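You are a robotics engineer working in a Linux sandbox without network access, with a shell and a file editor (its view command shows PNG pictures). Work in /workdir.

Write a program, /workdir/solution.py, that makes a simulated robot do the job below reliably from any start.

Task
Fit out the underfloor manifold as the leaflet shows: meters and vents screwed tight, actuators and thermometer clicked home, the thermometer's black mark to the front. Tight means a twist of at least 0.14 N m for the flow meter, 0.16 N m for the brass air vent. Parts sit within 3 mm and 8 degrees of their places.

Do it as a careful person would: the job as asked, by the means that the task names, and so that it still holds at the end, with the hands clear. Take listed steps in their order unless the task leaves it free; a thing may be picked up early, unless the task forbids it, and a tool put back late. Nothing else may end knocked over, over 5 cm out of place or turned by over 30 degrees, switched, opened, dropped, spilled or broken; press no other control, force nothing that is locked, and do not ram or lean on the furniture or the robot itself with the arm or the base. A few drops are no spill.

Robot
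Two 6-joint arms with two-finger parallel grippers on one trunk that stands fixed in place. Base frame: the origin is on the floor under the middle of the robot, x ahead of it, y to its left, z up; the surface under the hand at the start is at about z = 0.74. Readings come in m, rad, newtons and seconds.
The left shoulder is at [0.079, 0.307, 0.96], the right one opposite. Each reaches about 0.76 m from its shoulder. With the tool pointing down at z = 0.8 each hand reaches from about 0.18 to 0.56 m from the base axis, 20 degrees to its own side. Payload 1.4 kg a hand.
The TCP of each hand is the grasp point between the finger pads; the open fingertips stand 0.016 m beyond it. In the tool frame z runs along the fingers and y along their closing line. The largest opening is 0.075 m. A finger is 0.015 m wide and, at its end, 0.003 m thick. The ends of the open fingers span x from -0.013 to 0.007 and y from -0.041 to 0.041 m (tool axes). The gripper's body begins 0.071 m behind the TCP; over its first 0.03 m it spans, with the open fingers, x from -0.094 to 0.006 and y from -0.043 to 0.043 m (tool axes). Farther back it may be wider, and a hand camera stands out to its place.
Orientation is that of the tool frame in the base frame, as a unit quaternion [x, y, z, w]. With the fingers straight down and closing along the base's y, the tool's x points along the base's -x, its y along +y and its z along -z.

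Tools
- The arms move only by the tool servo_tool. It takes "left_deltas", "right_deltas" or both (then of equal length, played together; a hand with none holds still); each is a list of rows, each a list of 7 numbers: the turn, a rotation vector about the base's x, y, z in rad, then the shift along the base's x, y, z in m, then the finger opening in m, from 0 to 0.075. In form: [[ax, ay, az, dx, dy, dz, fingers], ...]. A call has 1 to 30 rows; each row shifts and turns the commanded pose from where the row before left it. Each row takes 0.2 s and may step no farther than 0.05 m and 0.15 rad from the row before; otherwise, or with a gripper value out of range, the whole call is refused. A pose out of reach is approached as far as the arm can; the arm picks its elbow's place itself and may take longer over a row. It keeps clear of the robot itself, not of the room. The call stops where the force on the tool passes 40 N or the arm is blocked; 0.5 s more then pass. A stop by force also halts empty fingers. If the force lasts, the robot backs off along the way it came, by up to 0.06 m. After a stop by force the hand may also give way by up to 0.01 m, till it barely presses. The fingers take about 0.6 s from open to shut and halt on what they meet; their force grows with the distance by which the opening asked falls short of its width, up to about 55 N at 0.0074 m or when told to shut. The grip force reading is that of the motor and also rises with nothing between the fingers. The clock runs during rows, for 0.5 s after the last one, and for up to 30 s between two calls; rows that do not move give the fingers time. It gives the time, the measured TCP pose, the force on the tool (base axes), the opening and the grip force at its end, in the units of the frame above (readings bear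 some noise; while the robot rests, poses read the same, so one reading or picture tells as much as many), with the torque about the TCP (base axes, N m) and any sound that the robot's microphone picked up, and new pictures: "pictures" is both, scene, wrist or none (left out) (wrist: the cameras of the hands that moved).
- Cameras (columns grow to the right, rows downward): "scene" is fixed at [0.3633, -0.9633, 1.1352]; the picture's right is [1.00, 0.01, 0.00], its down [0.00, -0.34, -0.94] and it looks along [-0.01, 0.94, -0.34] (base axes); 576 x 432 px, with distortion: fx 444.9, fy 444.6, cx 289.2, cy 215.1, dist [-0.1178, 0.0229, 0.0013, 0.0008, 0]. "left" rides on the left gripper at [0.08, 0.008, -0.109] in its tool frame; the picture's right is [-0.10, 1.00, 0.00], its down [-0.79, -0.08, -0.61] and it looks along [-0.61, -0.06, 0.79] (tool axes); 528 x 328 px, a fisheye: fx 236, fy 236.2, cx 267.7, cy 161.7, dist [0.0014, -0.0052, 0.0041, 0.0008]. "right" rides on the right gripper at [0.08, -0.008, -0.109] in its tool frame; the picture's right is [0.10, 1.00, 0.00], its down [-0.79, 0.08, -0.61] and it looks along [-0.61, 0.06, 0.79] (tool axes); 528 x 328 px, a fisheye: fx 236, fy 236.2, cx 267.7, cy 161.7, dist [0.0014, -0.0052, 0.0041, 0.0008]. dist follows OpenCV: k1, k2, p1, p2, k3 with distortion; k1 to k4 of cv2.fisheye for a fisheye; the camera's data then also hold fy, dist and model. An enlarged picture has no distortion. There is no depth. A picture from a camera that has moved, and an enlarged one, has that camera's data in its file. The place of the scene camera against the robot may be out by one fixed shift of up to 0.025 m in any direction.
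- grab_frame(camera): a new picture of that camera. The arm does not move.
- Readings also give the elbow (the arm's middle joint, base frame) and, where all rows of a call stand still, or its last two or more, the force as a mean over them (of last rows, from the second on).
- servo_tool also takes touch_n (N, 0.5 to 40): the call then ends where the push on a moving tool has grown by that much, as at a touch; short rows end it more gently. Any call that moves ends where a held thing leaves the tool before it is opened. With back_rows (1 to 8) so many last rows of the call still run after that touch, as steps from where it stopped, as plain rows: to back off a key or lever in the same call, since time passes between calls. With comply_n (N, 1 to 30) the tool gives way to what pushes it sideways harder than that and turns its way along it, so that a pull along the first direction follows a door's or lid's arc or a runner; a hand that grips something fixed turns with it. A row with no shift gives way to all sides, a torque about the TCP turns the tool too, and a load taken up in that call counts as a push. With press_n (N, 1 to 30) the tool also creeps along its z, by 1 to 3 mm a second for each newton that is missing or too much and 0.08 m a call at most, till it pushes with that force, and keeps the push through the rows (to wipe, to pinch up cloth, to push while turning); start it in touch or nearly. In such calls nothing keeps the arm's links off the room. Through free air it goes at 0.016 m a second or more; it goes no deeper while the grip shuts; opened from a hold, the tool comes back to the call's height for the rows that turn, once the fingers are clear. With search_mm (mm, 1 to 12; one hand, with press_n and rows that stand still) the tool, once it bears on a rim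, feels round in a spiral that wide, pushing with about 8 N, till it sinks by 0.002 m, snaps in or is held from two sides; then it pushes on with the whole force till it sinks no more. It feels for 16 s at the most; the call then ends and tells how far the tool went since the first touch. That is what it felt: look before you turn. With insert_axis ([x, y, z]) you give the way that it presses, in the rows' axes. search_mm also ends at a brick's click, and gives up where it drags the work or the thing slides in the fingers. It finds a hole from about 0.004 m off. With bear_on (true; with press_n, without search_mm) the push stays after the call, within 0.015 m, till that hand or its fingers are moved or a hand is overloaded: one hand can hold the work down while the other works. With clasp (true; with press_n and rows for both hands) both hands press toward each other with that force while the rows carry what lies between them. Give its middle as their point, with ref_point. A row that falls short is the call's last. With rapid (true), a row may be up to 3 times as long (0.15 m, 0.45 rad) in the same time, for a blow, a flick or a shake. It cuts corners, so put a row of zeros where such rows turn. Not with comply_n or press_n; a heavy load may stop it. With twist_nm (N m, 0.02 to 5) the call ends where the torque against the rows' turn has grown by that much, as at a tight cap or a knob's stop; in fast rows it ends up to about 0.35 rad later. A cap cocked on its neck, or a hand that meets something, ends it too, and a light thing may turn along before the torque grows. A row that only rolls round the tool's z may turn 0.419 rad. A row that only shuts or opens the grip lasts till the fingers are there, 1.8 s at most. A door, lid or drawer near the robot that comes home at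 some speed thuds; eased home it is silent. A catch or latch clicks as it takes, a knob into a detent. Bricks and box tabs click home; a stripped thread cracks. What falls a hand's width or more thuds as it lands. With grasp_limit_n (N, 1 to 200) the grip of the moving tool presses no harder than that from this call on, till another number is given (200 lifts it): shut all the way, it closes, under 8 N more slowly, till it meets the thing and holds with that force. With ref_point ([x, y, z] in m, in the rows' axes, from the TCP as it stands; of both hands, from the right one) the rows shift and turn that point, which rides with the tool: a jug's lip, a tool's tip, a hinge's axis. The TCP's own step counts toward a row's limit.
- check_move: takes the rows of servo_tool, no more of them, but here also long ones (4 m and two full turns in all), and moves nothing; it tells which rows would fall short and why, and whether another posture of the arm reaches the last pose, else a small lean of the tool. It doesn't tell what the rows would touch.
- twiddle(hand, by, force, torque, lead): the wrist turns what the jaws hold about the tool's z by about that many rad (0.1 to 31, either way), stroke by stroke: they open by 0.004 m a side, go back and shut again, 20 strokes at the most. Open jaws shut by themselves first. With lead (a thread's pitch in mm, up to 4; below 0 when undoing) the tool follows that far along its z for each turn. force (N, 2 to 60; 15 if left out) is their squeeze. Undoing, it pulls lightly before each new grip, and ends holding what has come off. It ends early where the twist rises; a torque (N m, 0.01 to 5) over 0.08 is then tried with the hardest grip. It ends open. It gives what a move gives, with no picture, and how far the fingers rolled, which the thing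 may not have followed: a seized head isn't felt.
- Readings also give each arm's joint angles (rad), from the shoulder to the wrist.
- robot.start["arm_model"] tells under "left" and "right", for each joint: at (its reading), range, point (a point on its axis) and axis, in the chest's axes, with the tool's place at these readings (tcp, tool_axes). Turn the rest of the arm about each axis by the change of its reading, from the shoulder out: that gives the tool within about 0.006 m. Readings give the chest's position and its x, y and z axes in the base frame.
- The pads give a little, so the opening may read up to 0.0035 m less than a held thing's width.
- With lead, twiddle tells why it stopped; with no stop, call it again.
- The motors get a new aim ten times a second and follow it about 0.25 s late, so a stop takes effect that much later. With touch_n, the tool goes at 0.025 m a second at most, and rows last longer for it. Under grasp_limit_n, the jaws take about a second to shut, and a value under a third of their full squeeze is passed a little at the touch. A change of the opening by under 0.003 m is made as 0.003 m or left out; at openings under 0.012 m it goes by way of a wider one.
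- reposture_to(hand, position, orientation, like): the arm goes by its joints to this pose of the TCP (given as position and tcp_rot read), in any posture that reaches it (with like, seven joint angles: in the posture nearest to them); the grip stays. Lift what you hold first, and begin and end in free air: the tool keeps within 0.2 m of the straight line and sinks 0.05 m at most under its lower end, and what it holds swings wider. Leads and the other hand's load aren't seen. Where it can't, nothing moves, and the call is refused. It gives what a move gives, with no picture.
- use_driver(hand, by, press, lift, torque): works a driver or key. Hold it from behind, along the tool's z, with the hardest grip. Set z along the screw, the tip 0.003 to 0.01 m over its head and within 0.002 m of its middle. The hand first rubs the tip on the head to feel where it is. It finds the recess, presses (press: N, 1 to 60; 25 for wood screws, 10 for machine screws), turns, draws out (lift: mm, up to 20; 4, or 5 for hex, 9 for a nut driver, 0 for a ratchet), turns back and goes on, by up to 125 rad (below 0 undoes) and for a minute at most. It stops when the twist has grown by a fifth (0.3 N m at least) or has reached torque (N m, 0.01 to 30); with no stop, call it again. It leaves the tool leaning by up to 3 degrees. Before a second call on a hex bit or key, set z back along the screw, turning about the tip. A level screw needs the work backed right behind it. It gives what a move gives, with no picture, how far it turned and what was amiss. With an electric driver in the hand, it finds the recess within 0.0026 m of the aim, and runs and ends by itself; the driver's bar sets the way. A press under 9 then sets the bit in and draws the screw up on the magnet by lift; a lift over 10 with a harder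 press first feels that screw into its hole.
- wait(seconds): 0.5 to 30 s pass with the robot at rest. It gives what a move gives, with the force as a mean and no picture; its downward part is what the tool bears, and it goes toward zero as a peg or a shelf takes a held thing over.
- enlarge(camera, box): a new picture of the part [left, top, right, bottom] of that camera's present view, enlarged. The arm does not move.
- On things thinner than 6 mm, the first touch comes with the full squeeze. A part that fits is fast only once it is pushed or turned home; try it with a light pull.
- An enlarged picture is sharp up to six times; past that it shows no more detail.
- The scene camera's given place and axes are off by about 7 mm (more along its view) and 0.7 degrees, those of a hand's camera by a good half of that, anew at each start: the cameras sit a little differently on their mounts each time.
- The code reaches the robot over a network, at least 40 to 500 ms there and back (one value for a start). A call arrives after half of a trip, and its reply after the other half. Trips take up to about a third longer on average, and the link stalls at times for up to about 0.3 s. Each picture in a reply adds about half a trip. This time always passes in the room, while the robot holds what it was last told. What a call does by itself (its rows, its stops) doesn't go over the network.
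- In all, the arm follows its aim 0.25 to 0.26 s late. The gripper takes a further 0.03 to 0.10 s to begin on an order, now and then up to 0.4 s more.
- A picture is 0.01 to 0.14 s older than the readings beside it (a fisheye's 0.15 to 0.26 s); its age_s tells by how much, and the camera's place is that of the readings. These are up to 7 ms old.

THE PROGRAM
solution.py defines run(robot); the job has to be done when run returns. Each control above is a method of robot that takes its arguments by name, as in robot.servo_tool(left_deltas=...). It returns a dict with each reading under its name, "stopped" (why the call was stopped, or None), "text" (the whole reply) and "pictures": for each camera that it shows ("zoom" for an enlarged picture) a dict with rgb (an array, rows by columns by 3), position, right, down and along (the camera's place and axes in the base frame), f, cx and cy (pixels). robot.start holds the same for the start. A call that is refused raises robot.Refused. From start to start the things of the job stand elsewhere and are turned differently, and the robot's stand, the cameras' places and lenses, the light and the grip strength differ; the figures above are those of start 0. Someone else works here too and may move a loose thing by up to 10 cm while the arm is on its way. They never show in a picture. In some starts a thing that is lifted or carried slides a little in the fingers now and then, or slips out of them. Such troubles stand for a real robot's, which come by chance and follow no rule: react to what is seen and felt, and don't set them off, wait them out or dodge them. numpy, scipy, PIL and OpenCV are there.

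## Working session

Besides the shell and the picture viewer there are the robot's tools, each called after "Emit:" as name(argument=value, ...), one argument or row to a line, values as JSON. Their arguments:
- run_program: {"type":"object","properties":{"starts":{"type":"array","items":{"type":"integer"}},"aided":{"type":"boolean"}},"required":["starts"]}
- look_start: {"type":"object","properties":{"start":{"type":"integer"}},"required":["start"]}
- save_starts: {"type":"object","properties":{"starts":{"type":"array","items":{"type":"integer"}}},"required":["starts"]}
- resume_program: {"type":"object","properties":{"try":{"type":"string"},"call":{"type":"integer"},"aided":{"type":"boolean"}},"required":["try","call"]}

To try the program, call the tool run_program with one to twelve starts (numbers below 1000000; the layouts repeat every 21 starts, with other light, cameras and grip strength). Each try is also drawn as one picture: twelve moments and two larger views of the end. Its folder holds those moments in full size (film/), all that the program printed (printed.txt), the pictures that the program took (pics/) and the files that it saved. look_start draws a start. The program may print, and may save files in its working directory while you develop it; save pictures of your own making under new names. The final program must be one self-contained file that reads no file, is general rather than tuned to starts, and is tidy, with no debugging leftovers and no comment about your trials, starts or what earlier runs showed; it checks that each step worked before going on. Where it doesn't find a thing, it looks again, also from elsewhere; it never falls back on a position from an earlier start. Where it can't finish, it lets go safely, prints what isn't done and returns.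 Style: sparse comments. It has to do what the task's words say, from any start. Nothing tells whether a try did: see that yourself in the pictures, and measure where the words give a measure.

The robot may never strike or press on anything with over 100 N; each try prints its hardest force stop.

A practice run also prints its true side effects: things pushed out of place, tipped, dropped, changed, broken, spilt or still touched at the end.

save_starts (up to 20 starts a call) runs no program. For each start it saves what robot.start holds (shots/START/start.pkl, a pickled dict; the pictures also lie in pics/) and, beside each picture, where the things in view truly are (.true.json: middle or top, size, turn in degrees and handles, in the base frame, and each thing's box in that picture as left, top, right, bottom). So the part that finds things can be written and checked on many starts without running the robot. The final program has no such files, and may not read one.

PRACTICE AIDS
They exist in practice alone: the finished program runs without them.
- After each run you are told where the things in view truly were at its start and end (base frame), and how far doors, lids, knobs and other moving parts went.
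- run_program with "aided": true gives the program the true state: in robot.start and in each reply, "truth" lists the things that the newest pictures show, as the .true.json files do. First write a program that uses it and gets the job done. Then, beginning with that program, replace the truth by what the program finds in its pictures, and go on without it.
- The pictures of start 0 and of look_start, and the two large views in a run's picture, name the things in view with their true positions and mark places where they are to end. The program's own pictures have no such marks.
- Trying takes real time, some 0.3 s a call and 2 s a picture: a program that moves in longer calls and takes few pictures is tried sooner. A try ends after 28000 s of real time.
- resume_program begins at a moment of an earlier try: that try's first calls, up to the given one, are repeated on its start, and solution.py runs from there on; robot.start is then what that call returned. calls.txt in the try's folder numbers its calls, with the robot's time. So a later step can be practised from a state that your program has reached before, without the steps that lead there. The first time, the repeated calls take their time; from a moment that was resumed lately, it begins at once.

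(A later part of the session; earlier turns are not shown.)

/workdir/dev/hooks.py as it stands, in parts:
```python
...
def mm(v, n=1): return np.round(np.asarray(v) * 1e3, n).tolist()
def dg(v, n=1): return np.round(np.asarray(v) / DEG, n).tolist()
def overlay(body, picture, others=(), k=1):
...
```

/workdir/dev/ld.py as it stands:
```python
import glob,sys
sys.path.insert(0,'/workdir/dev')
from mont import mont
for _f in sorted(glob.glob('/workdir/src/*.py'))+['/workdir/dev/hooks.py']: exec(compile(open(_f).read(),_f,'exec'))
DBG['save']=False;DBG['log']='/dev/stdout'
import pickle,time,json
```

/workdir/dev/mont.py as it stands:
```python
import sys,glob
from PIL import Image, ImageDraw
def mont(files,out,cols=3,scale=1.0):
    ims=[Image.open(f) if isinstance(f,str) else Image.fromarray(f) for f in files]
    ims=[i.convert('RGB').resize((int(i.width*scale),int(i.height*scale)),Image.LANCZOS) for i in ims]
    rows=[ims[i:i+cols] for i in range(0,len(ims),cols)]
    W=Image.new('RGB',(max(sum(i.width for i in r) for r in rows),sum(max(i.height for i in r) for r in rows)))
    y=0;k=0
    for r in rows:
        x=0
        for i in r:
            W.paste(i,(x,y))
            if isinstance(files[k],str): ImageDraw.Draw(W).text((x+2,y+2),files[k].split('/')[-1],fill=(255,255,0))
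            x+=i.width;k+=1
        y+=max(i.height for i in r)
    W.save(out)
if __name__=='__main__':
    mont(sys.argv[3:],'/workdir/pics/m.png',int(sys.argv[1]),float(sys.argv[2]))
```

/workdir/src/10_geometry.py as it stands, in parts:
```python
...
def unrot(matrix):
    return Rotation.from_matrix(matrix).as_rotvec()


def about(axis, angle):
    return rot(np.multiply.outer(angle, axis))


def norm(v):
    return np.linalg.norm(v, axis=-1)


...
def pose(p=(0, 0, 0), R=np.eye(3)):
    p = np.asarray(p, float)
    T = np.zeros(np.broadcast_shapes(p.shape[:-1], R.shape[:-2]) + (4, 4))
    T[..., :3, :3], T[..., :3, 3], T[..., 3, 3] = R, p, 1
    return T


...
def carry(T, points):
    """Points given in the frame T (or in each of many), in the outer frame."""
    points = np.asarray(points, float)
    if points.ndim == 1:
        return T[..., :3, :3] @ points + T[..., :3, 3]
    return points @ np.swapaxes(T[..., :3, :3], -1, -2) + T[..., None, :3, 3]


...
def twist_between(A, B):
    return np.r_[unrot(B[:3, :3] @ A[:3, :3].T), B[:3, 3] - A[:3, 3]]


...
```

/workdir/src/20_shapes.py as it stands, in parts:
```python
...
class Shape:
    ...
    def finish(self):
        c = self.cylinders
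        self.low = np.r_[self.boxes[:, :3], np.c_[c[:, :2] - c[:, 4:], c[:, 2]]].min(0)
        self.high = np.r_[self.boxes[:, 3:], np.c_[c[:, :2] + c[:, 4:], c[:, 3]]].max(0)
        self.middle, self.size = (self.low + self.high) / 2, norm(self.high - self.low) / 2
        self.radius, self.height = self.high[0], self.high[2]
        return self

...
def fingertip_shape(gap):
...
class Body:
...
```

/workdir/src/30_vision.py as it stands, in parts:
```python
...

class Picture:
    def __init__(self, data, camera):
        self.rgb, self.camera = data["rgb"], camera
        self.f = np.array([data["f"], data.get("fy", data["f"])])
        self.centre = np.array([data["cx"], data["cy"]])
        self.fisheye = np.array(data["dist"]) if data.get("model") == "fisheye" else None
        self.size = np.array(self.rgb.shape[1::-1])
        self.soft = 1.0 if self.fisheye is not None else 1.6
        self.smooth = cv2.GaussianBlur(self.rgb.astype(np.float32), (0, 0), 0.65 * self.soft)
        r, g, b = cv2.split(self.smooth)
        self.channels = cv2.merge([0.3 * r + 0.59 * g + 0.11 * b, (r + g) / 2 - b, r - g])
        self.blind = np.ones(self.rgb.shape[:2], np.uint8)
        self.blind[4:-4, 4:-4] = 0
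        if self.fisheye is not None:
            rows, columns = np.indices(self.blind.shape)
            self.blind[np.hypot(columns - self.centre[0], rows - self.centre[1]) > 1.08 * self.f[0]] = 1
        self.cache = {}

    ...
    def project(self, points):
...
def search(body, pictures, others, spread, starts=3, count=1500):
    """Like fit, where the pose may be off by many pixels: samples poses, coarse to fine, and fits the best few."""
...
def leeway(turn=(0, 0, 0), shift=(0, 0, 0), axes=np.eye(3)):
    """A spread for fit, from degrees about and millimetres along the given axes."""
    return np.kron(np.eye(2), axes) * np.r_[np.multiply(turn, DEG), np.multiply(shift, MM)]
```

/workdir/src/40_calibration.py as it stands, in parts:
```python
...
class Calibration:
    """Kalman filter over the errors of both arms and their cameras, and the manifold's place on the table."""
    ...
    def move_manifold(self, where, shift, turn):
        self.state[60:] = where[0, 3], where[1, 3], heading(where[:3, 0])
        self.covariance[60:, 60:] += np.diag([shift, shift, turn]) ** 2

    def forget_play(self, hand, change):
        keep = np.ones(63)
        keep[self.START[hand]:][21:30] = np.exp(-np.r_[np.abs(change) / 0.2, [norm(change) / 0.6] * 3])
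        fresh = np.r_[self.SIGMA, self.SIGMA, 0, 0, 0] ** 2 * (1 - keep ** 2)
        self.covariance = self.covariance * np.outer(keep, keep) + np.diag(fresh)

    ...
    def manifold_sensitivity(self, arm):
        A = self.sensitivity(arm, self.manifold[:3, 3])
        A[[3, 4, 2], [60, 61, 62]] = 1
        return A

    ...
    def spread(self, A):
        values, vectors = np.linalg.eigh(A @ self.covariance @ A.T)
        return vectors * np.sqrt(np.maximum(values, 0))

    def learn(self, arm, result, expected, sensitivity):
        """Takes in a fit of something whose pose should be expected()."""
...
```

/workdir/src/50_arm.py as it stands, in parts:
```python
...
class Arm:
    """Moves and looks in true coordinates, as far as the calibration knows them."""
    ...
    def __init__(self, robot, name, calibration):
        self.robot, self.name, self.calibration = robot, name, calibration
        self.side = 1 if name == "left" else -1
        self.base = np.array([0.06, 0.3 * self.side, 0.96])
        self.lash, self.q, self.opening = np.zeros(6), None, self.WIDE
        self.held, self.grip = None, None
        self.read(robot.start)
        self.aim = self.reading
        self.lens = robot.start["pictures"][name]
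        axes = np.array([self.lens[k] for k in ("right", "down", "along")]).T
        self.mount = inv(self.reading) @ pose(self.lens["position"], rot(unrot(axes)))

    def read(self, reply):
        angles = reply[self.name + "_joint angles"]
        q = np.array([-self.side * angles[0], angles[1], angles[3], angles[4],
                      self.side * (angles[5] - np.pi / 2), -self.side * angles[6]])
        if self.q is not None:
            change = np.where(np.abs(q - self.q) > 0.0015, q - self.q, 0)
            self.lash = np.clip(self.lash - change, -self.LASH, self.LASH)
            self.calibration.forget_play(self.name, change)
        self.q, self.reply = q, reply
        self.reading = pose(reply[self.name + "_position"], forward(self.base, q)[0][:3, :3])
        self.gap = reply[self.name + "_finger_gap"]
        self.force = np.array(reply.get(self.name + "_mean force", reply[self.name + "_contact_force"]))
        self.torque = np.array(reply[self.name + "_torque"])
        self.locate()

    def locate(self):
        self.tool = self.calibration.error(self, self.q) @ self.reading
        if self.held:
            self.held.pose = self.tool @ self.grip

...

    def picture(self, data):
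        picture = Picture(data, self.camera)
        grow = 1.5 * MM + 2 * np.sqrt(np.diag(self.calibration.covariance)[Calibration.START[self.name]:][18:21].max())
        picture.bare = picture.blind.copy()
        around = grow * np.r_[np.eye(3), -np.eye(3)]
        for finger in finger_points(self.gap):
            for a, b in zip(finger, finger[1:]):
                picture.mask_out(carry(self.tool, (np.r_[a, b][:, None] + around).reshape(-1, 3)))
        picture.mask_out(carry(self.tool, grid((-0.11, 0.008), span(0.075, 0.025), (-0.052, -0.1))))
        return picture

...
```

View /workdir/pics/m.png

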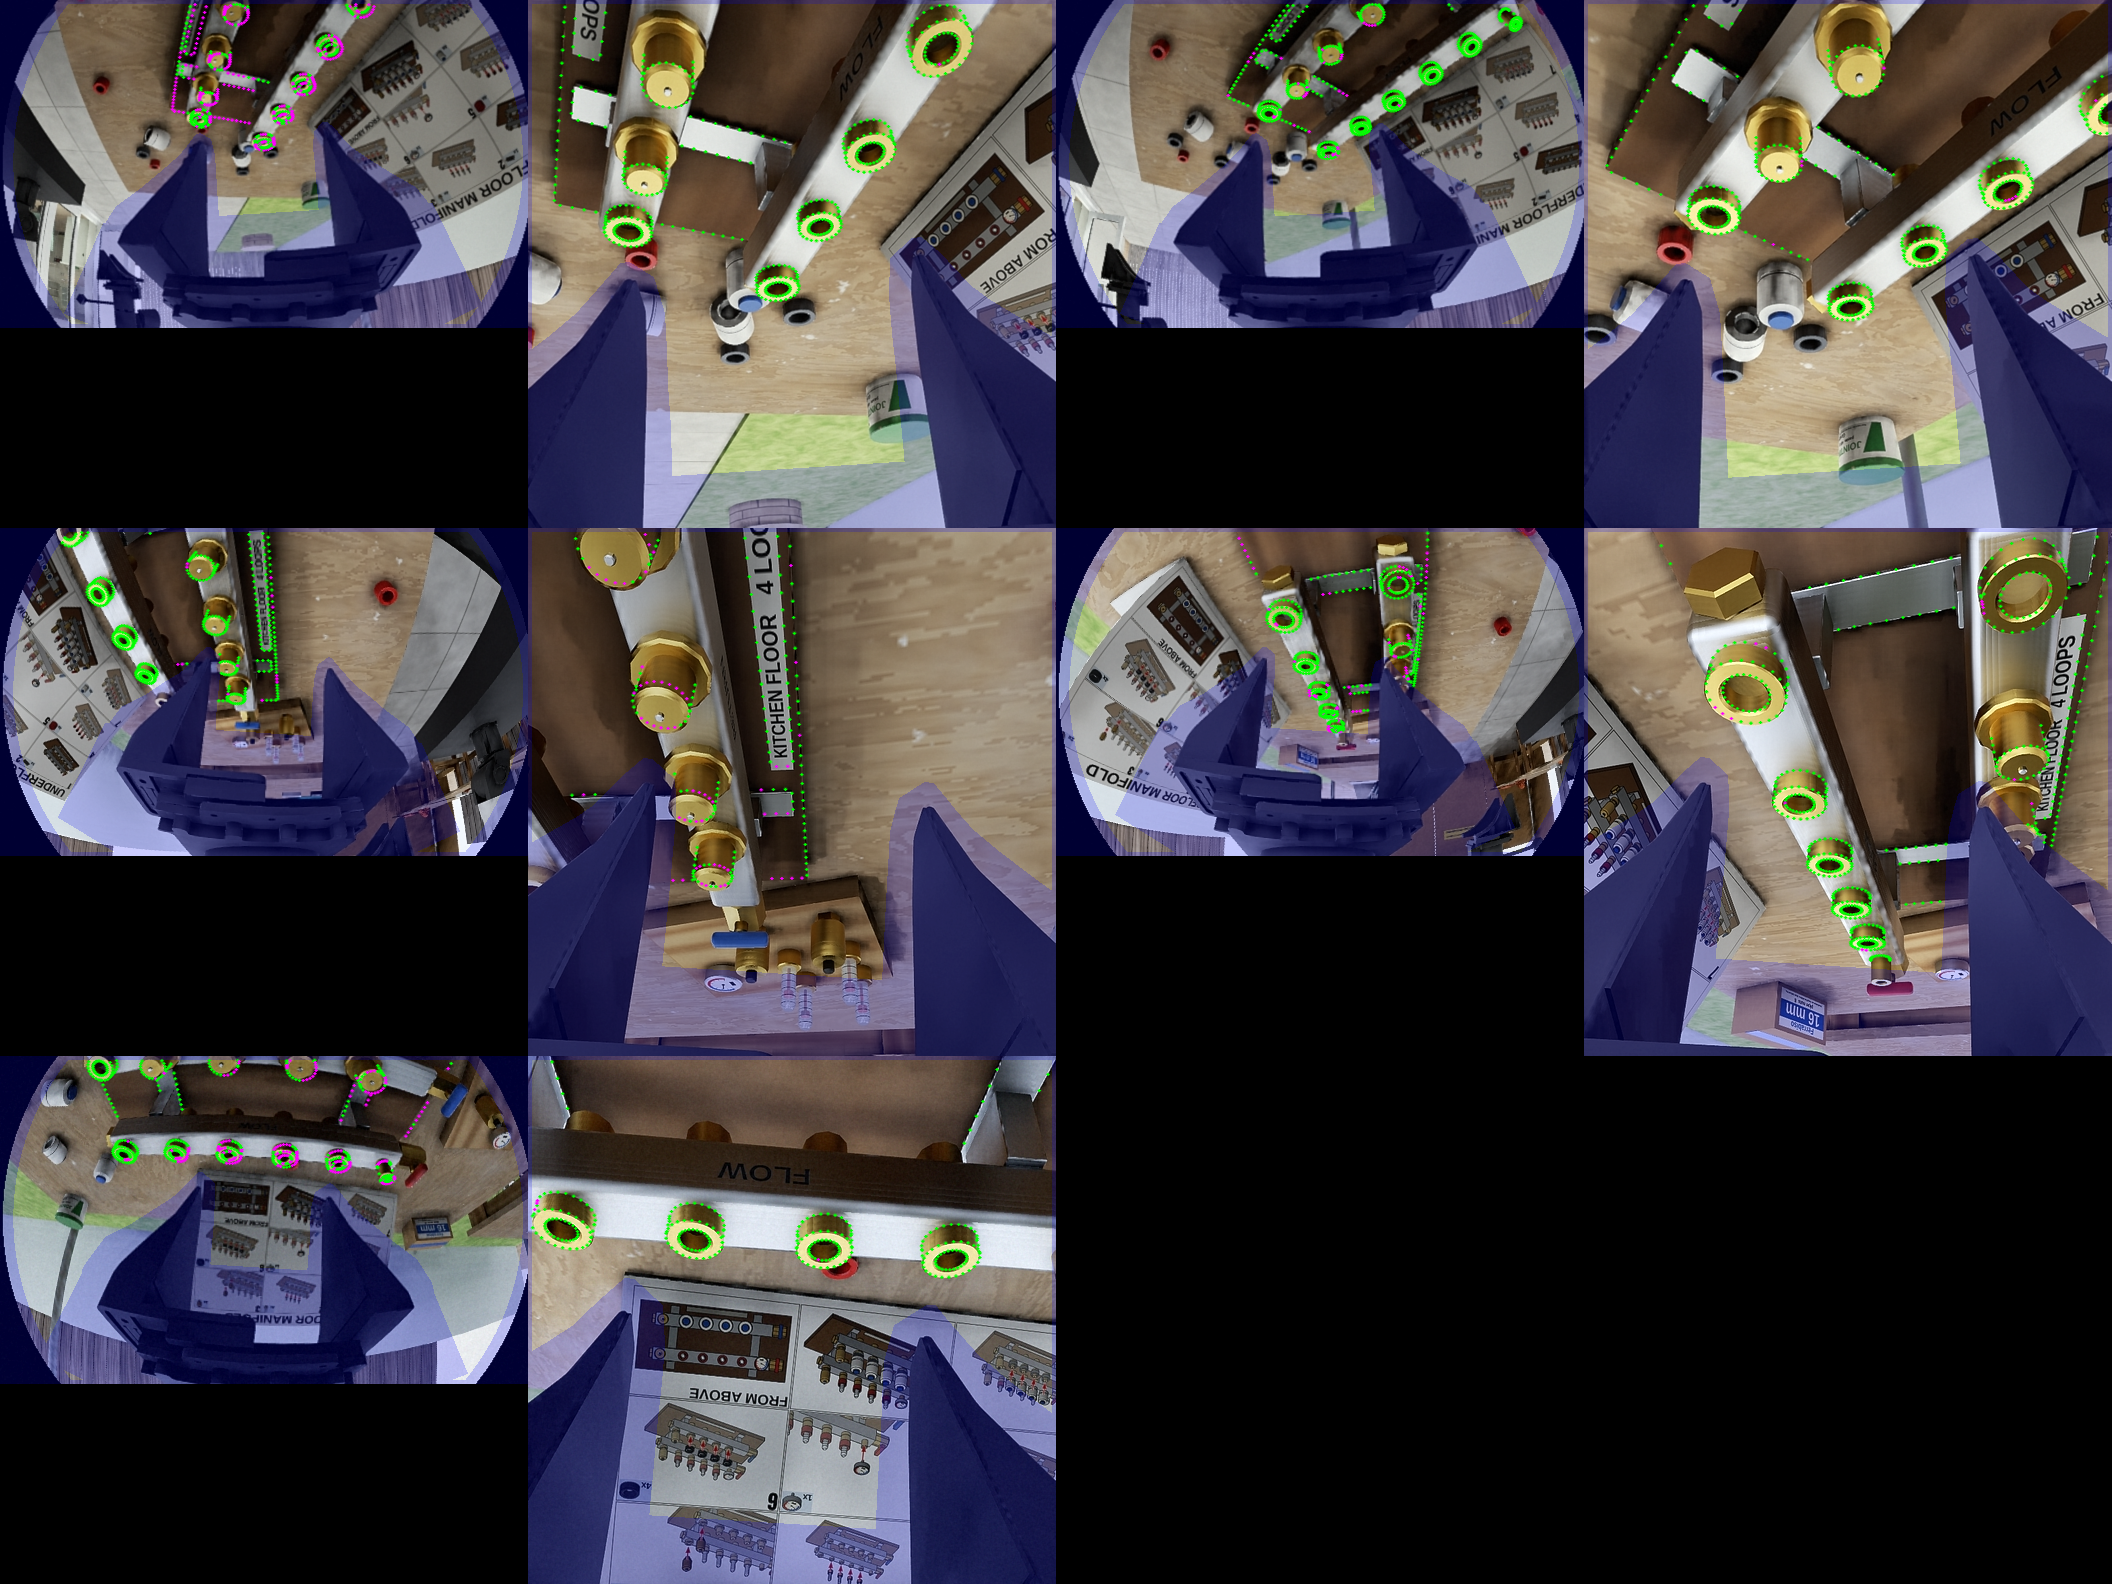

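```bash
cd /workdir && cat > dev/t2.py <<'EOF'
exec(open('dev/ld.py').read())
for run in ['006_start8','006_start17']:
  L=pickle.load(open(f'runs/{run}/log.pkl','rb'));o=[]
  for (tag,k,r),nx in zip(L,L[1:]):
    if tag=='cal':
        h='left' if 'left_deltas' in k else 'right'
        a,b=r['pictures'][h],nx[2]['pictures']['zoom']
        C=[pose(c['position'],rot(unrot(np.array([c[k] for k in ("right", "down", "along")]).T))) for c in(a,b)]
        d=twist_between(*C);o.append('%.1f/%.2f'%(norm(d[3:])*1e3,norm(d[:3])/DEG))
  print(o)
print(nx[2].keys(),nx[2]['text'],{k:v for k,v in b.items() if k!='rgb'},{k:v for k,v in a.items() if k!='rgb'}, r['text'], r['right_joint angles'],r['right_tcp_rot'])
EOF
python dev/t2.py
```

```text
['0.1/0.03', '0.5/0.06', '0.1/0.04', '0.1/0.03', '0.0/0.01', '0.2/0.09', '0.0/0.03', '0.2/0.18', '0.1/0.03', '0.2/0.10', '0.4/0.07', '0.1/0.02', '0.5/0.02', '0.1/0.03', '0.5/0.18', '0.1/0.07', '0.1/0.03', '0.1/0.04', '0.1/0.07', '0.0/0.06', '0.1/0.04', '0.0/0.03', '0.4/0.28', '0.1/0.04', '0.2/0.09', '0.1/0.04', '0.1/0.02', '0.2/0.09', '0.2/0.20', '0.3/0.01', '0.0/0.03', '0.1/0.04']
['0.0/0.02', '0.1/0.02', '0.1/0.02', '0.1/0.01', '0.1/0.02', '0.1/0.02', '0.1/0.02', '0.1/0.02', '0.4/0.09', '0.0/0.01', '0.1/0.03', '0.1/0.02', '0.1/0.01', '0.0/0.01', '0.1/0.01', '0.0/0.03', '0.1/0.04', '0.0/0.02', '0.1/0.04', '0.1/0.02', '1.2/0.32', '0.1/0.04', '0.0/0.05', '0.0/0.03', '0.1/0.02', '0.0/0.01', '0.2/0.03', '0.1/0.07', '0.1/0.03', '0.0/0.02', '0.1/0.03', '0.1/0.02']
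dict_keys(['stopped', 'text', 'time_s', 'left_position', 'left_tcp_rot', 'left_contact_force', 'left_torque', 'left_finger_gap', 'left_finger_force', 'left_joint angles', 'left_elbow', 'right_position', 'right_tcp_rot', 'right_contact_force', 'right_torque', 'right_finger_gap', 'right_finger_force', 'right_joint angles', 'right_elbow', 'chest position', 'chest axes', 'truth', 'pictures', 'arm_model', '4.86 times; it has an f, cx and cy of its own', '5.52 times; it has an f, cx and cy of its own', '6.19 times; it has an f, cx and cy of its own', "left joints allow a turn about the tool's z of", 'left_mean force', 'right_mean force', '2.24 times; it has an f, cx and cy of its own', "right joints allow a turn about the tool's z of", '7.97 times; it has an f, cx and cy of its own', '6.33 times; it has an f, cx and cy of its own', '8.99 times; it has an f, cx and cy of its own', '8.15 times; it has an f, cx and cy of its own', '8.22 times; it has an f, cx and cy of its own', '7.26 times; it has an f, cx and cy of its own', '9.13 times; it has an f, cx and cy of its own']) 9.13 times; it has an f, cx and cy of its own {'position': array([ 0.389 , -0.1304,  1.0339]), 'right': array([-0.9904, -0.1364, -0.0207]), 'down': array([-0.1081,  0.6742,  0.7306]), 'along': array([-0.0857,  0.7259, -0.6825]), 'f': 527.7, 'cx': 256.8, 'cy': 327.6, 'age_s': 0.18} {'position': array([ 0.3889, -0.1304,  1.0339]), 'right': array([-0.9904, -0.1361, -0.0208]), 'down': array([-0.1079,  0.6742,  0.7307]), 'along': array([-0.0854,  0.7259, -0.6824]), 'f': 236.0, 'cx': 267.7, 'cy': 161.7, 'fy': 236.2, 'dist': array([ 0.0014, -0.0052,  0.0041,  0.0008]), 'model': 'fisheye', 'age_s': 0.167} 7.26 times; it has an f, cx and cy of its own [-0.187, 0.002, 0.0, 1.747, 1.393, 1.562, -0.197] [-0.005, 1.0, 0.004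, 0.0]
```

```bash
cd /workdir && python - <<'EOF'
s=open('src/50_arm.py').read()
s=s.replace('''        self.force = np.array(reply.get(self.name + "_mean force", reply[self.name + "_contact_force"]))
''','''        mean = self.name + "_mean force"
        self.force = np.array(reply[mean if mean in reply["text"] else self.name + "_contact_force"])
''')
s=s.replace('''        axes = np.array([self.lens[k] for k in ("right", "down", "along")]).T
        self.mount = inv(self.reading) @ pose(self.lens["position"], rot(unrot(axes)))
''','''        self.mount = inv(self.reading) @ camera_pose(self.lens)
''')
s=s.replace('''    def picture(self, data):
''','''    def picture(self, data):
        self.reading = camera_pose(data) @ inv(self.mount)
        self.calibration.forget_play(self.name, np.full(6, 0.02))
        self.locate()
''')
open('src/50_arm.py','w').write(s)
s=open('src/30_vision.py').read()
s=s.replace('''class Picture:''','''def camera_pose(data):
    return pose(data["position"], rot(unrot(np.array([data[k] for k in ("right", "down", "along")]).T)))


class Picture:''')
open('src/30_vision.py','w').write(s)
EOF
cat > dev/t.py <<'EOF'
exec(open('dev/ld.py').read())
class R: pass
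out=[];D=[];ims=[]
for run in ['006_start8','006_start17']:
    L=pickle.load(open(f'runs/{run}/log.pkl','rb'));rob=R();rob.start=L[0][2]
    cal=Calibration();arms={h:Arm(rob,h,cal) for h in('left','right')}
    t=rob.start['truth'][0];cal.move_manifold(pose(t['centre'],about(Z,t['yaw']*DEG)),0,0)
    for (tag,k,r),nx in zip(L,L[1:]):
        if not k: continue
        h='left' if 'left_deltas' in k else 'right' if 'right_deltas' in k else None
        if not h: continue
        a=arms[h];a.read(r)
        if tag=='rack': D.append((a.picture(nx[2]['pictures']['zoom']),a.tool,a.gap))
        if tag=='cal':
          o=h[0]
          for d in (r['pictures'][h],nx[2]['pictures']['zoom']):
            p=a.picture(d)
            b=Body(MANIFOLD,cal.manifold);S=cal.spread(cal.manifold_sensitivity(a))
            f=search(b,[p],[],1.5*S)
            P=carry(inv(b.pose),a.tool[:3,3]);e=carry(f.pose,P)-a.tool[:3,3]
            if f.score>.55: cal.learn(a,f,lambda:cal.manifold,cal.manifold_sensitivity)
            o+=(' | %.2f %d u%.0f %s'%(f.score,f.count,f.surprise,mm(e))).ljust(38)
          out.append(o)
    print(cal.state[60:],t['centre'],t['yaw']*DEG)
    for h in arms: print(h,dg(cal.of(h)[:6]),cal.of(h)[6:9],dg(cal.of(h)[9:12]),mm(cal.of(h)[12:15]),dg(cal.of(h)[15:18]),mm(cal.of(h)[18:21]))
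for i in range(32): print(out[i].ljust(80),out[32+i])
pickle.dump(D,open('dev/D.pkl','wb'))
EOF
time python dev/t.py
```

```text
[ 0.5493  0.0548 -1.6852] [0.549, 0.058, 0.8] -1.6755160819145565
left [-0.9, 0.1, -0.2, -1.5, 1.3, 2.4] [0.0004 0.0031 0.0042] [-0.0, -0.1, -0.0] [-0.1, -0.7, 0.1] [-0.0, 0.2, -0.0] [-1.6, 4.1, 0.1]
right [-0.4, 2.3, -2.4, 2.2, -1.9, -0.3] [-0.0004  0.0027  0.0047] [-0.0, -0.1, -0.0] [0.1, 0.7, -1.5] [-0.2, 0.0, 0.1] [0.5, -1.5, -6.0]
[ 0.5065  0.013  -1.5655] [0.502, 0.016, 0.8] -1.5533430342749532
left [-0.6, -0.4, 0.0, -2.4, 0.4, 4.1] [0.0007 0.003  0.0037] [-0.1, -0.3, -0.0] [-0.1, -1.8, 0.1] [-0.4, 0.3, 0.2] [-1.8, -4.6, -2.1]
right [0.0, -0.2, 0.6, -2.3, -1.3, -0.8] [0.0002 0.0037 0.0034] [-0.1, -0.5, 0.0] [0.1, 1.8, -0.5] [-0.2, -0.4, -0.0] [-3.3, 0.9, 5.3]
l | 0.72 205 u0 [-0.7, -2.1, -3.4]      | 0.67 22 u0 [0.0, 0.3, 0.2]             l | 0.76 248 u0 [-5.2, 4.9, -7.7]       | 0.78 91 u0 [0.5, 0.8, 0.1]         
l | 0.69 406 u2 [-13.1, 0.8, -0.2]      | 0.77 512 u1 [0.8, -0.1, 0.4]           l | 0.76 407 u5 [-5.1, -4.4, -0.6]      | 0.78 507 u1 [0.8, 0.0, -0.2]       
l | 0.63 353 u1 [-1.1, -1.0, 0.2]       | 0.80 356 u1 [-0.1, -0.4, 0.6]          l | 0.70 354 u0 [-0.0, 0.9, 0.2]        | 0.82 495 u1 [-0.1, 0.2, 0.7]       
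l | 0.69 416 u3 [-0.1, 3.0, -0.6]       | 0.78 546 u2 [0.6, 0.1, 0.3]            l | 0.74 389 u1 [0.1, 1.5, -0.3]        | 0.79 504 u1 [0.5, -0.1, 0.3]       
l | 0.67 319 u0 [0.4, -1.0, 1.2]        | 0.72 74 u0 [0.1, -0.1, 0.3]            l | 0.76 413 u1 [-2.1, -0.7, -0.8]      | 0.76 137 u0 [-0.0, 0.2, 0.3]       
l | 0.68 427 u1 [-1.7, -1.3, -1.2]      | 0.77 427 u3 [-0.4, 0.8, 0.9]           l | 0.70 407 u1 [0.7, -1.7, 0.2]        | 0.76 162 u0 [-0.1, 0.3, -0.1]      
l | 0.66 442 u1 [-0.0, -1.2, 1.0]       | 0.79 404 u1 [-0.6, 0.3, 0.5]           l | 0.76 393 u1 [0.1, 0.7, 0.4]         | 0.80 438 u1 [0.2, 0.5, 0.4]        
l | 0.65 362 u2 [-1.0, 0.2, -0.9]       | 0.80 488 u2 [1.0, -0.1, 0.3]           l | 0.73 389 u0 [0.6, -0.3, 0.4]        | 0.80 424 u1 [-0.2, 0.5, 0.5]       
l | 0.64 398 u1 [1.0, 0.5, 0.3]         | 0.77 196 u0 [-0.3, -0.0, 0.2]          l | 0.71 372 u2 [-1.6, -0.1, -0.4]      | 0.81 492 u1 [0.2, 0.4, 0.0]        
l | 0.68 370 u7 [-5.0, -0.3, -2.5]      | 0.77 460 u19 [3.3, -1.0, 1.1]          l | 0.69 416 u1 [-0.3, -1.1, -0.9]      | 0.82 281 u1 [0.0, 0.0, 0.7]        
l | 0.57 120 u0 [0.4, 0.3, 0.5]         | 0.73 150 u0 [-0.4, 0.1, 0.3]           l | 0.76 347 u0 [-0.1, 0.9, -0.8]       | 0.79 396 u2 [0.9, -0.2, 0.4]       
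l | 0.74 421 u1 [0.1, 1.2, -1.0]        | 0.76 414 u2 [1.0, -0.1, 0.5]           l | 0.65 125 u0 [0.6, 0.1, 0.5]         | 0.74 158 u0 [0.2, 0.1, 0.2]        
l | 0.74 407 u2 [-0.9, -0.6, -1.4]      | 0.78 306 u1 [0.5, 0.0, 0.3]            l | 0.77 366 u1 [-1.3, -0.1, -1.2]      | 0.79 387 u1 [0.5, -0.3, 0.2]       
l | 0.68 353 u1 [0.0, -0.4, 0.6]        | 0.75 156 u1 [-0.2, 0.6, 0.5]           l | 0.76 416 u1 [0.1, 0.8, 0.0]         | 0.79 396 u0 [-0.0, 0.4, 0.4]       
l | 0.67 398 u1 [0.0, -0.4, -0.6]       | 0.77 420 u2 [1.0, -0.1, 0.6]           l | 0.74 428 u1 [-0.8, -0.6, -0.1]      | 0.75 213 u1 [0.0, 0.5, 0.2]        
l | 0.67 339 u5 [-2.1, -1.3, -0.2]      | 0.76 365 u1 [0.2, 0.4, 0.6]            l | 0.72 416 u1 [0.3, -0.9, -0.3]       | 0.79 380 u0 [0.1, 0.3, 0.0]        
r | 0.71 372 u1 [-5.2, 8.6, -3.2]       | 0.75 373 u1 [0.0, -0.1, -0.2]          r | 0.73 370 u1 [-11.7, -12.3, 1.6]     | 0.75 234 u1 [-0.1, -0.2, 0.7]      
r | 0.73 349 u0 [1.0, -2.0, -0.8]       | 0.80 328 u1 [0.4, 0.5, -0.2]           r | 0.71 477 u1 [-0.8, 2.0, -1.5]       | 0.75 275 u1 [0.7, 0.4, -0.0]       
r | 0.66 284 u1 [0.1, -1.4, -0.2]       | 0.76 419 u0 [-0.1, 0.1, 0.1]           r | 0.71 353 u1 [1.9, -1.0, 1.6]        | 0.77 374 u1 [-0.1, 0.1, 0.4]       
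r | 0.73 418 u2 [1.8, -1.3, 0.6]        | 0.80 464 u1 [-0.2, 0.7, 0.5]           r | 0.67 355 u2 [-2.6, -0.2, -0.3]      | 0.77 363 u0 [0.4, 0.2, 0.3]        
r | 0.67 268 u0 [-1.4, -0.4, -0.6]      | 0.74 381 u1 [-0.2, -0.1, 0.5]          r | 0.75 415 u3 [-3.5, -1.0, -4.8]      | 0.76 281 u1 [-0.3, 0.4, -0.1]      
r | 0.68 283 u1 [0.6, -0.5, 0.7]        | 0.74 345 u1 [-0.4, 0.1, 0.6]           r | 0.67 342 u2 [2.0, -1.0, 1.0]        | 0.75 448 u0 [0.0, 0.4, 0.3]        
r | 0.60 117 u2 [-0.5, -1.5, -1.4]      | 0.75 160 u1 [0.4, 0.1, -0.4]           r | 0.74 372 u1 [0.9, -0.8, 0.4]        | 0.80 457 u1 [-0.0, 0.5, 0.4]       
r | 0.74 350 u2 [-1.2, 2.0, 0.4]        | 0.78 197 u0 [0.3, -0.1, 0.2]           r | 0.67 300 u1 [-0.9, -0.8, -1.5]      | 0.76 443 u0 [-0.3, 0.0, 0.3]       
r | 0.72 344 u1 [1.0, -0.2, -0.6]       | 0.72 202 u2 [0.1, 0.9, 1.1]            r | 0.73 360 u0 [0.4, 0.4, 1.1]         | 0.76 422 u1 [-0.1, 0.4, 0.5]       
r | 0.74 314 u1 [0.8, 0.1, -0.9]        | 0.75 115 u0 [0.4, 0.3, 0.2]            r | 0.64 301 u1 [0.4, -1.1, -0.9]       | 0.76 418 u1 [-0.2, 0.4, 0.1]       
r | 0.72 357 u2 [-2.1, 0.8, 0.1]        | 0.76 150 u1 [0.7, 0.1, 0.2]            r | 0.61 188 u0 [-0.1, -0.2, 0.4]       | 0.75 180 u2 [0.3, 0.9, 0.3]        
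r | 0.60 392 u13 [3.1, 5.4, 2.4]        | 0.74 524 u9 [1.8, 1.7, -0.1]           r | 0.70 349 u1 [-1.0, 0.2, -0.4]       | 0.71 167 u1 [-0.3, -0.2, 0.1]      
r | 0.69 362 u8 [-0.9, -3.4, -0.1]      | 0.79 337 u1 [-0.4, 0.2, 0.4]           r | 0.71 360 u1 [1.2, 0.4, 0.4]         | 0.75 193 u1 [-0.1, 0.6, 0.4]       
r | 0.69 396 u0 [-0.3, -0.4, -0.9]      | 0.77 341 u1 [-0.1, 0.4, -0.0]          r | 0.69 335 u3 [0.9, -1.3, 0.5]        | 0.73 188 u1 [-0.3, -0.0, 0.6]      
r | 0.71 362 u1 [-0.6, 1.5, -0.1]       | 0.74 266 u0 [-0.3, 0.2, 0.2]           r | 0.76 290 u1 [-0.9, -1.3, -1.5]      | 0.73 142 u0 [-0.0, 0.2, -0.0]      
r | 0.72 451 u0 [0.6, -0.2, 0.5]        | 0.77 397 u1 [0.1, 0.7, 0.3]            r | 0.70 323 u2 [-0.5, 1.9, 0.1]        | 0.72 147 u0 [-0.2, 0.3, 0.1]       
real	1m8.960s
user	1m6.854s
sys	0m2.254s
```

```bash
cd /workdir && cat > dev/t2.py <<'EOF'
exec(open('dev/ld.py').read())
for run in ['006_start8','006_start17']:
  L=pickle.load(open(f'runs/{run}/log.pkl','rb'));o={'left':[],'right':[]}
  for (tag,k,r),nx in zip(L,L[1:]):
    if tag=='cal':
        h='left' if 'left_deltas' in k else 'right'
        a,b=[Picture(c,np.eye(4)) for c in (r['pictures'][h],nx[2]['pictures']['zoom'])]
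        v,u=np.indices((528,528));P=np.dstack([(u-b.centre[0])/b.f[0],(v-b.centre[1])/b.f[1],1+0*u])
        m=a.project(P).astype(np.float32);w=cv2.remap(a.channels[...,0],m[...,0],m[...,1],cv2.INTER_CUBIC);z=cv2.GaussianBlur(b.channels[...,0],(0,0),1.5)
        W=np.eye(2,3,dtype=np.float32);_,W=cv2.findTransformECC(z,w,W,cv2.MOTION_AFFINE)
        o[h].append(np.r_[W@[264,264,1]-264,(W[0,0]-1)*1e3,(W[1,1]-1)*1e3])
  for h in o: print(run,h,np.median(o[h],0),np.std(o[h],0))
EOF
python dev/t2.py
```

```text
006_start8 left [-1.0938 -1.2772  0.9566  0.5773] [1.5881 1.4218 1.5753 2.5385]
006_start8 right [-0.8726 -1.0704  0.0491  1.408 ] [1.026  0.9226 1.1981 1.7007]
006_start17 left [-1.0499 -0.8608  0.9906  0.7339] [0.4499 0.5117 0.7076 1.7808]
006_start17 right [-1.0515 -0.9174  1.1722  0.5342] [0.553  1.0013 1.2472 1.8442]
```

```bash
cd /workdir && python - <<'EOF'
s=open('src/30_vision.py').read()
s=s.replace('''        self.centre = np.array([data["cx"], data["cy"]])
        self.fisheye = np.array(data["dist"]) if data.get("model") == "fisheye" else None
''','''        self.fisheye = np.array(data["dist"]) if data.get("model") == "fisheye" else None
        self.centre = np.array([data["cx"], data["cy"]]) - 0.5 * (self.fisheye is not None)
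''')
open('src/30_vision.py','w').write(s)
EOF
python dev/t.py | cut -c1-170 | awk 'NR<=6 || NR%4==0'
cat > dev/t2.py <<'EOF'
exec(open('dev/ld.py').read())
D=pickle.load(open('dev/D.pkl','rb'))
T=json.load(open('shots/8/pics/000_scene.true.json'))['things'];by={}
for t in T: by.setdefault(t['name'],[]).append(t)
ims=[]
for k,(n,sh) in enumerate((('flow meter',METER),('brass air vent',VENT),('dial thermometer',THERMOMETER))):
    t=by[n][0];b=Body(sh,pose([*t['centre'][:2],t['foot_top_z'][0]],about(Z,t['yaw']*DEG)))
    for i in range(5):
        p,tool,gap=D[5*k+i]
        if i==4: b.pose=tool@g
        f=search(b,[p],[],leeway((0,0,10*(k==2)) if i<3 else (3,3,5*(k==2)),(4,4,2)))
        b.pose=f.pose;g=inv(tool)@f.pose
        print(n,i,'%.2f'%f.score,f.count,mm(f.pose[:3,3]),mm(g[:3,3]),g[:3,2],gap)
        if i in (1,2,4): ims.append(overlay(b,p))
    p.blind=p.bare
    ims.append(overlay(Body(fingertip_shape(gap).finish() if 0 else fingertip_shape(gap),tool),p) if 0 else p.rgb.copy())
    for u in p.project(carry(tool,fingertip_shape(gap).edges[:,:3])): cv2.circle(ims[-1],tuple(u.astype(int)),1,(0,255,0),-1)
mont(ims,'pics/m.png',4,1)
EOF
python dev/t2.py
```

```text
[ 0.5494  0.0549 -1.6853] [0.549, 0.058, 0.8] -1.6755160819145565
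left [-1.0, 0.0, -0.2, -1.5, 1.3, 2.4] [0.0004 0.0032 0.0043] [0.0, -0.1, -0.0] [-0.2, -0.8, 0.1] [0.0, 0.2, -0.0] [-1.5, 4.2, -0.1]
right [-0.4, 2.3, -2.4, 2.2, -1.9, -0.3] [-0.0004  0.0027  0.0046] [-0.0, -0.2, -0.0] [0.2, 0.8, -1.5] [-0.2, 0.0, 0.0] [0.6, -1.6, -5.8]
[ 0.5066  0.0128 -1.566 ] [0.502, 0.016, 0.8] -1.5533430342749532
left [-0.7, -0.4, -0.1, -2.3, 0.3, 4.1] [0.0007 0.0031 0.0036] [-0.0, -0.3, -0.0] [-0.1, -1.7, 0.2] [-0.3, 0.4, 0.2] [-1.9, -4.5, -2.3]
right [-0.0, -0.1, 0.6, -2.3, -1.4, -0.8] [0.0002 0.0037 0.0034] [-0.1, -0.5, -0.0] [0.1, 1.7, -0.5] [-0.2, -0.4, -0.0] [-3.2, 0.9, 5.3]
l | 0.69 406 u2 [-12.8, 0.5, 0.2]       | 0.77 513 u0 [0.5, -0.0, 0.1]           l | 0.76 408 u5 [-5.2, -4.4, -0.1]      | 0.78 508 u1 [0.5, 0.1, -0.6]       
l | 0.68 427 u1 [-1.4, -1.0, -0.7]      | 0.77 427 u2 [-0.8, 0.4, 0.5]           l | 0.70 407 u1 [0.8, -1.3, 0.4]        | 0.76 161 u1 [-0.2, -0.4, -0.2]     
l | 0.68 371 u6 [-4.6, -0.2, -2.1]      | 0.77 460 u14 [2.9, -0.8, 0.8]          l | 0.69 415 u0 [-0.0, -0.7, -0.5]      | 0.82 283 u1 [-0.1, -0.5, 0.2]      
l | 0.68 355 u1 [0.1, 0.0, 0.8]         | 0.76 155 u0 [-0.2, 0.0, 0.3]           l | 0.76 416 u2 [0.5, 1.1, 0.4]         | 0.79 396 u0 [-0.4, 0.1, -0.0]      
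r | 0.73 348 u0 [1.1, -1.8, -0.5]       | 0.80 326 u0 [0.1, 0.0, -0.4]           r | 0.71 477 u1 [-0.8, 2.2, -1.2]       | 0.75 272 u0 [0.5, -0.1, -0.3]      
r | 0.68 279 u0 [0.4, 0.0, 1.0]         | 0.74 349 u0 [-0.3, -0.3, 0.3]          r | 0.67 340 u1 [1.9, -0.6, 1.3]        | 0.75 445 u0 [0.2, -0.1, -0.1]      
r | 0.74 314 u0 [0.9, 0.3, -0.6]        | 0.74 115 u0 [0.1, 0.1, -0.1]           r | 0.64 292 u0 [0.1, -0.6, -0.5]       | 0.76 419 u0 [0.1, -0.1, -0.2]      
r | 0.69 396 u0 [-0.2, 0.1, -0.6]       | 0.77 339 u0 [-0.2, -0.0, -0.3]         r | 0.69 334 u2 [0.6, -1.0, 0.8]        | 0.73 189 u1 [0.1, -0.4, 0.4]       
flow meter 0 0.54 152 [445.4, 445.1, 754.5] [4.3, -1.7, 125.0] [-0.0093  0.0292 -0.9995] 0.0445
flow meter 1 0.55 163 [446.9, 444.8, 754.1] [-2.0, 0.5, 75.7] [-0.0024  0.0252 -0.9997] 0.0445
flow meter 2 0.42 169 [446.6, 443.3, 752.5] [-1.5, 0.9, 28.4] [-0.0009  0.0251 -0.9997] 0.0445
flow meter 3 0.67 49 [446.3, 443.4, 752.4] [-1.2, 0.3, 28.2] [-0.0171  0.0084 -0.9998] 0.0224
flow meter 4 0.66 48 [449.7, 444.2, 845.6] [-1.2, 0.3, 28.3] [-0.0203  0.0079 -0.9998] 0.0224
brass air vent 0 0.46 125 [466.2, 334.2, 752.7] [7.1, -3.2, 129.5] [-0.0173  0.0241 -0.9996] 0.0505
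brass air vent 1 0.46 133 [467.9, 332.3, 751.1] [0.3, -2.0, 84.4] [-0.0066  0.0238 -0.9997] 0.0505
brass air vent 2 0.36 137 [468.2, 332.8, 749.9] [-0.2, -1.5, 36.7] [-0.0077  0.024  -0.9997] 0.0505
brass air vent 3 0.44 78 [468.8, 334.0, 748.4] [-1.2, -0.3, 37.9] [-0.0225  0.0146 -0.9996] 0.0291
brass air vent 4 0.48 76 [472.0, 333.7, 842.8] [-1.3, -0.4, 38.7] [-0.0335  0.0193 -0.9993] 0.0291
dial thermometer 0 0.69 214 [590.2, 429.4, 739.3] [44.8, -2.8, 130.1] [-0.3355  0.0415 -0.9411] 0.07
dial thermometer 1 0.69 217 [589.9, 430.0, 737.9] [25.9, -1.1, 80.9] [-0.3292  0.0406 -0.9434] 0.07
dial thermometer 2 0.55 219 [589.5, 429.5, 738.5] [11.1, 0.4, 37.6] [-0.3387  0.0419 -0.94  ] 0.07
dial thermometer 3 0.69 128 [590.5, 428.3, 739.0] [11.0, -0.4, 36.2] [-0.3355  0.0357 -0.9414] 0.0377
dial thermometer 4 0.71 128 [596.5, 430.1, 839.2] [11.2, -0.4, 36.1] [-0.3371  0.0335 -0.9409] 0.0377
```

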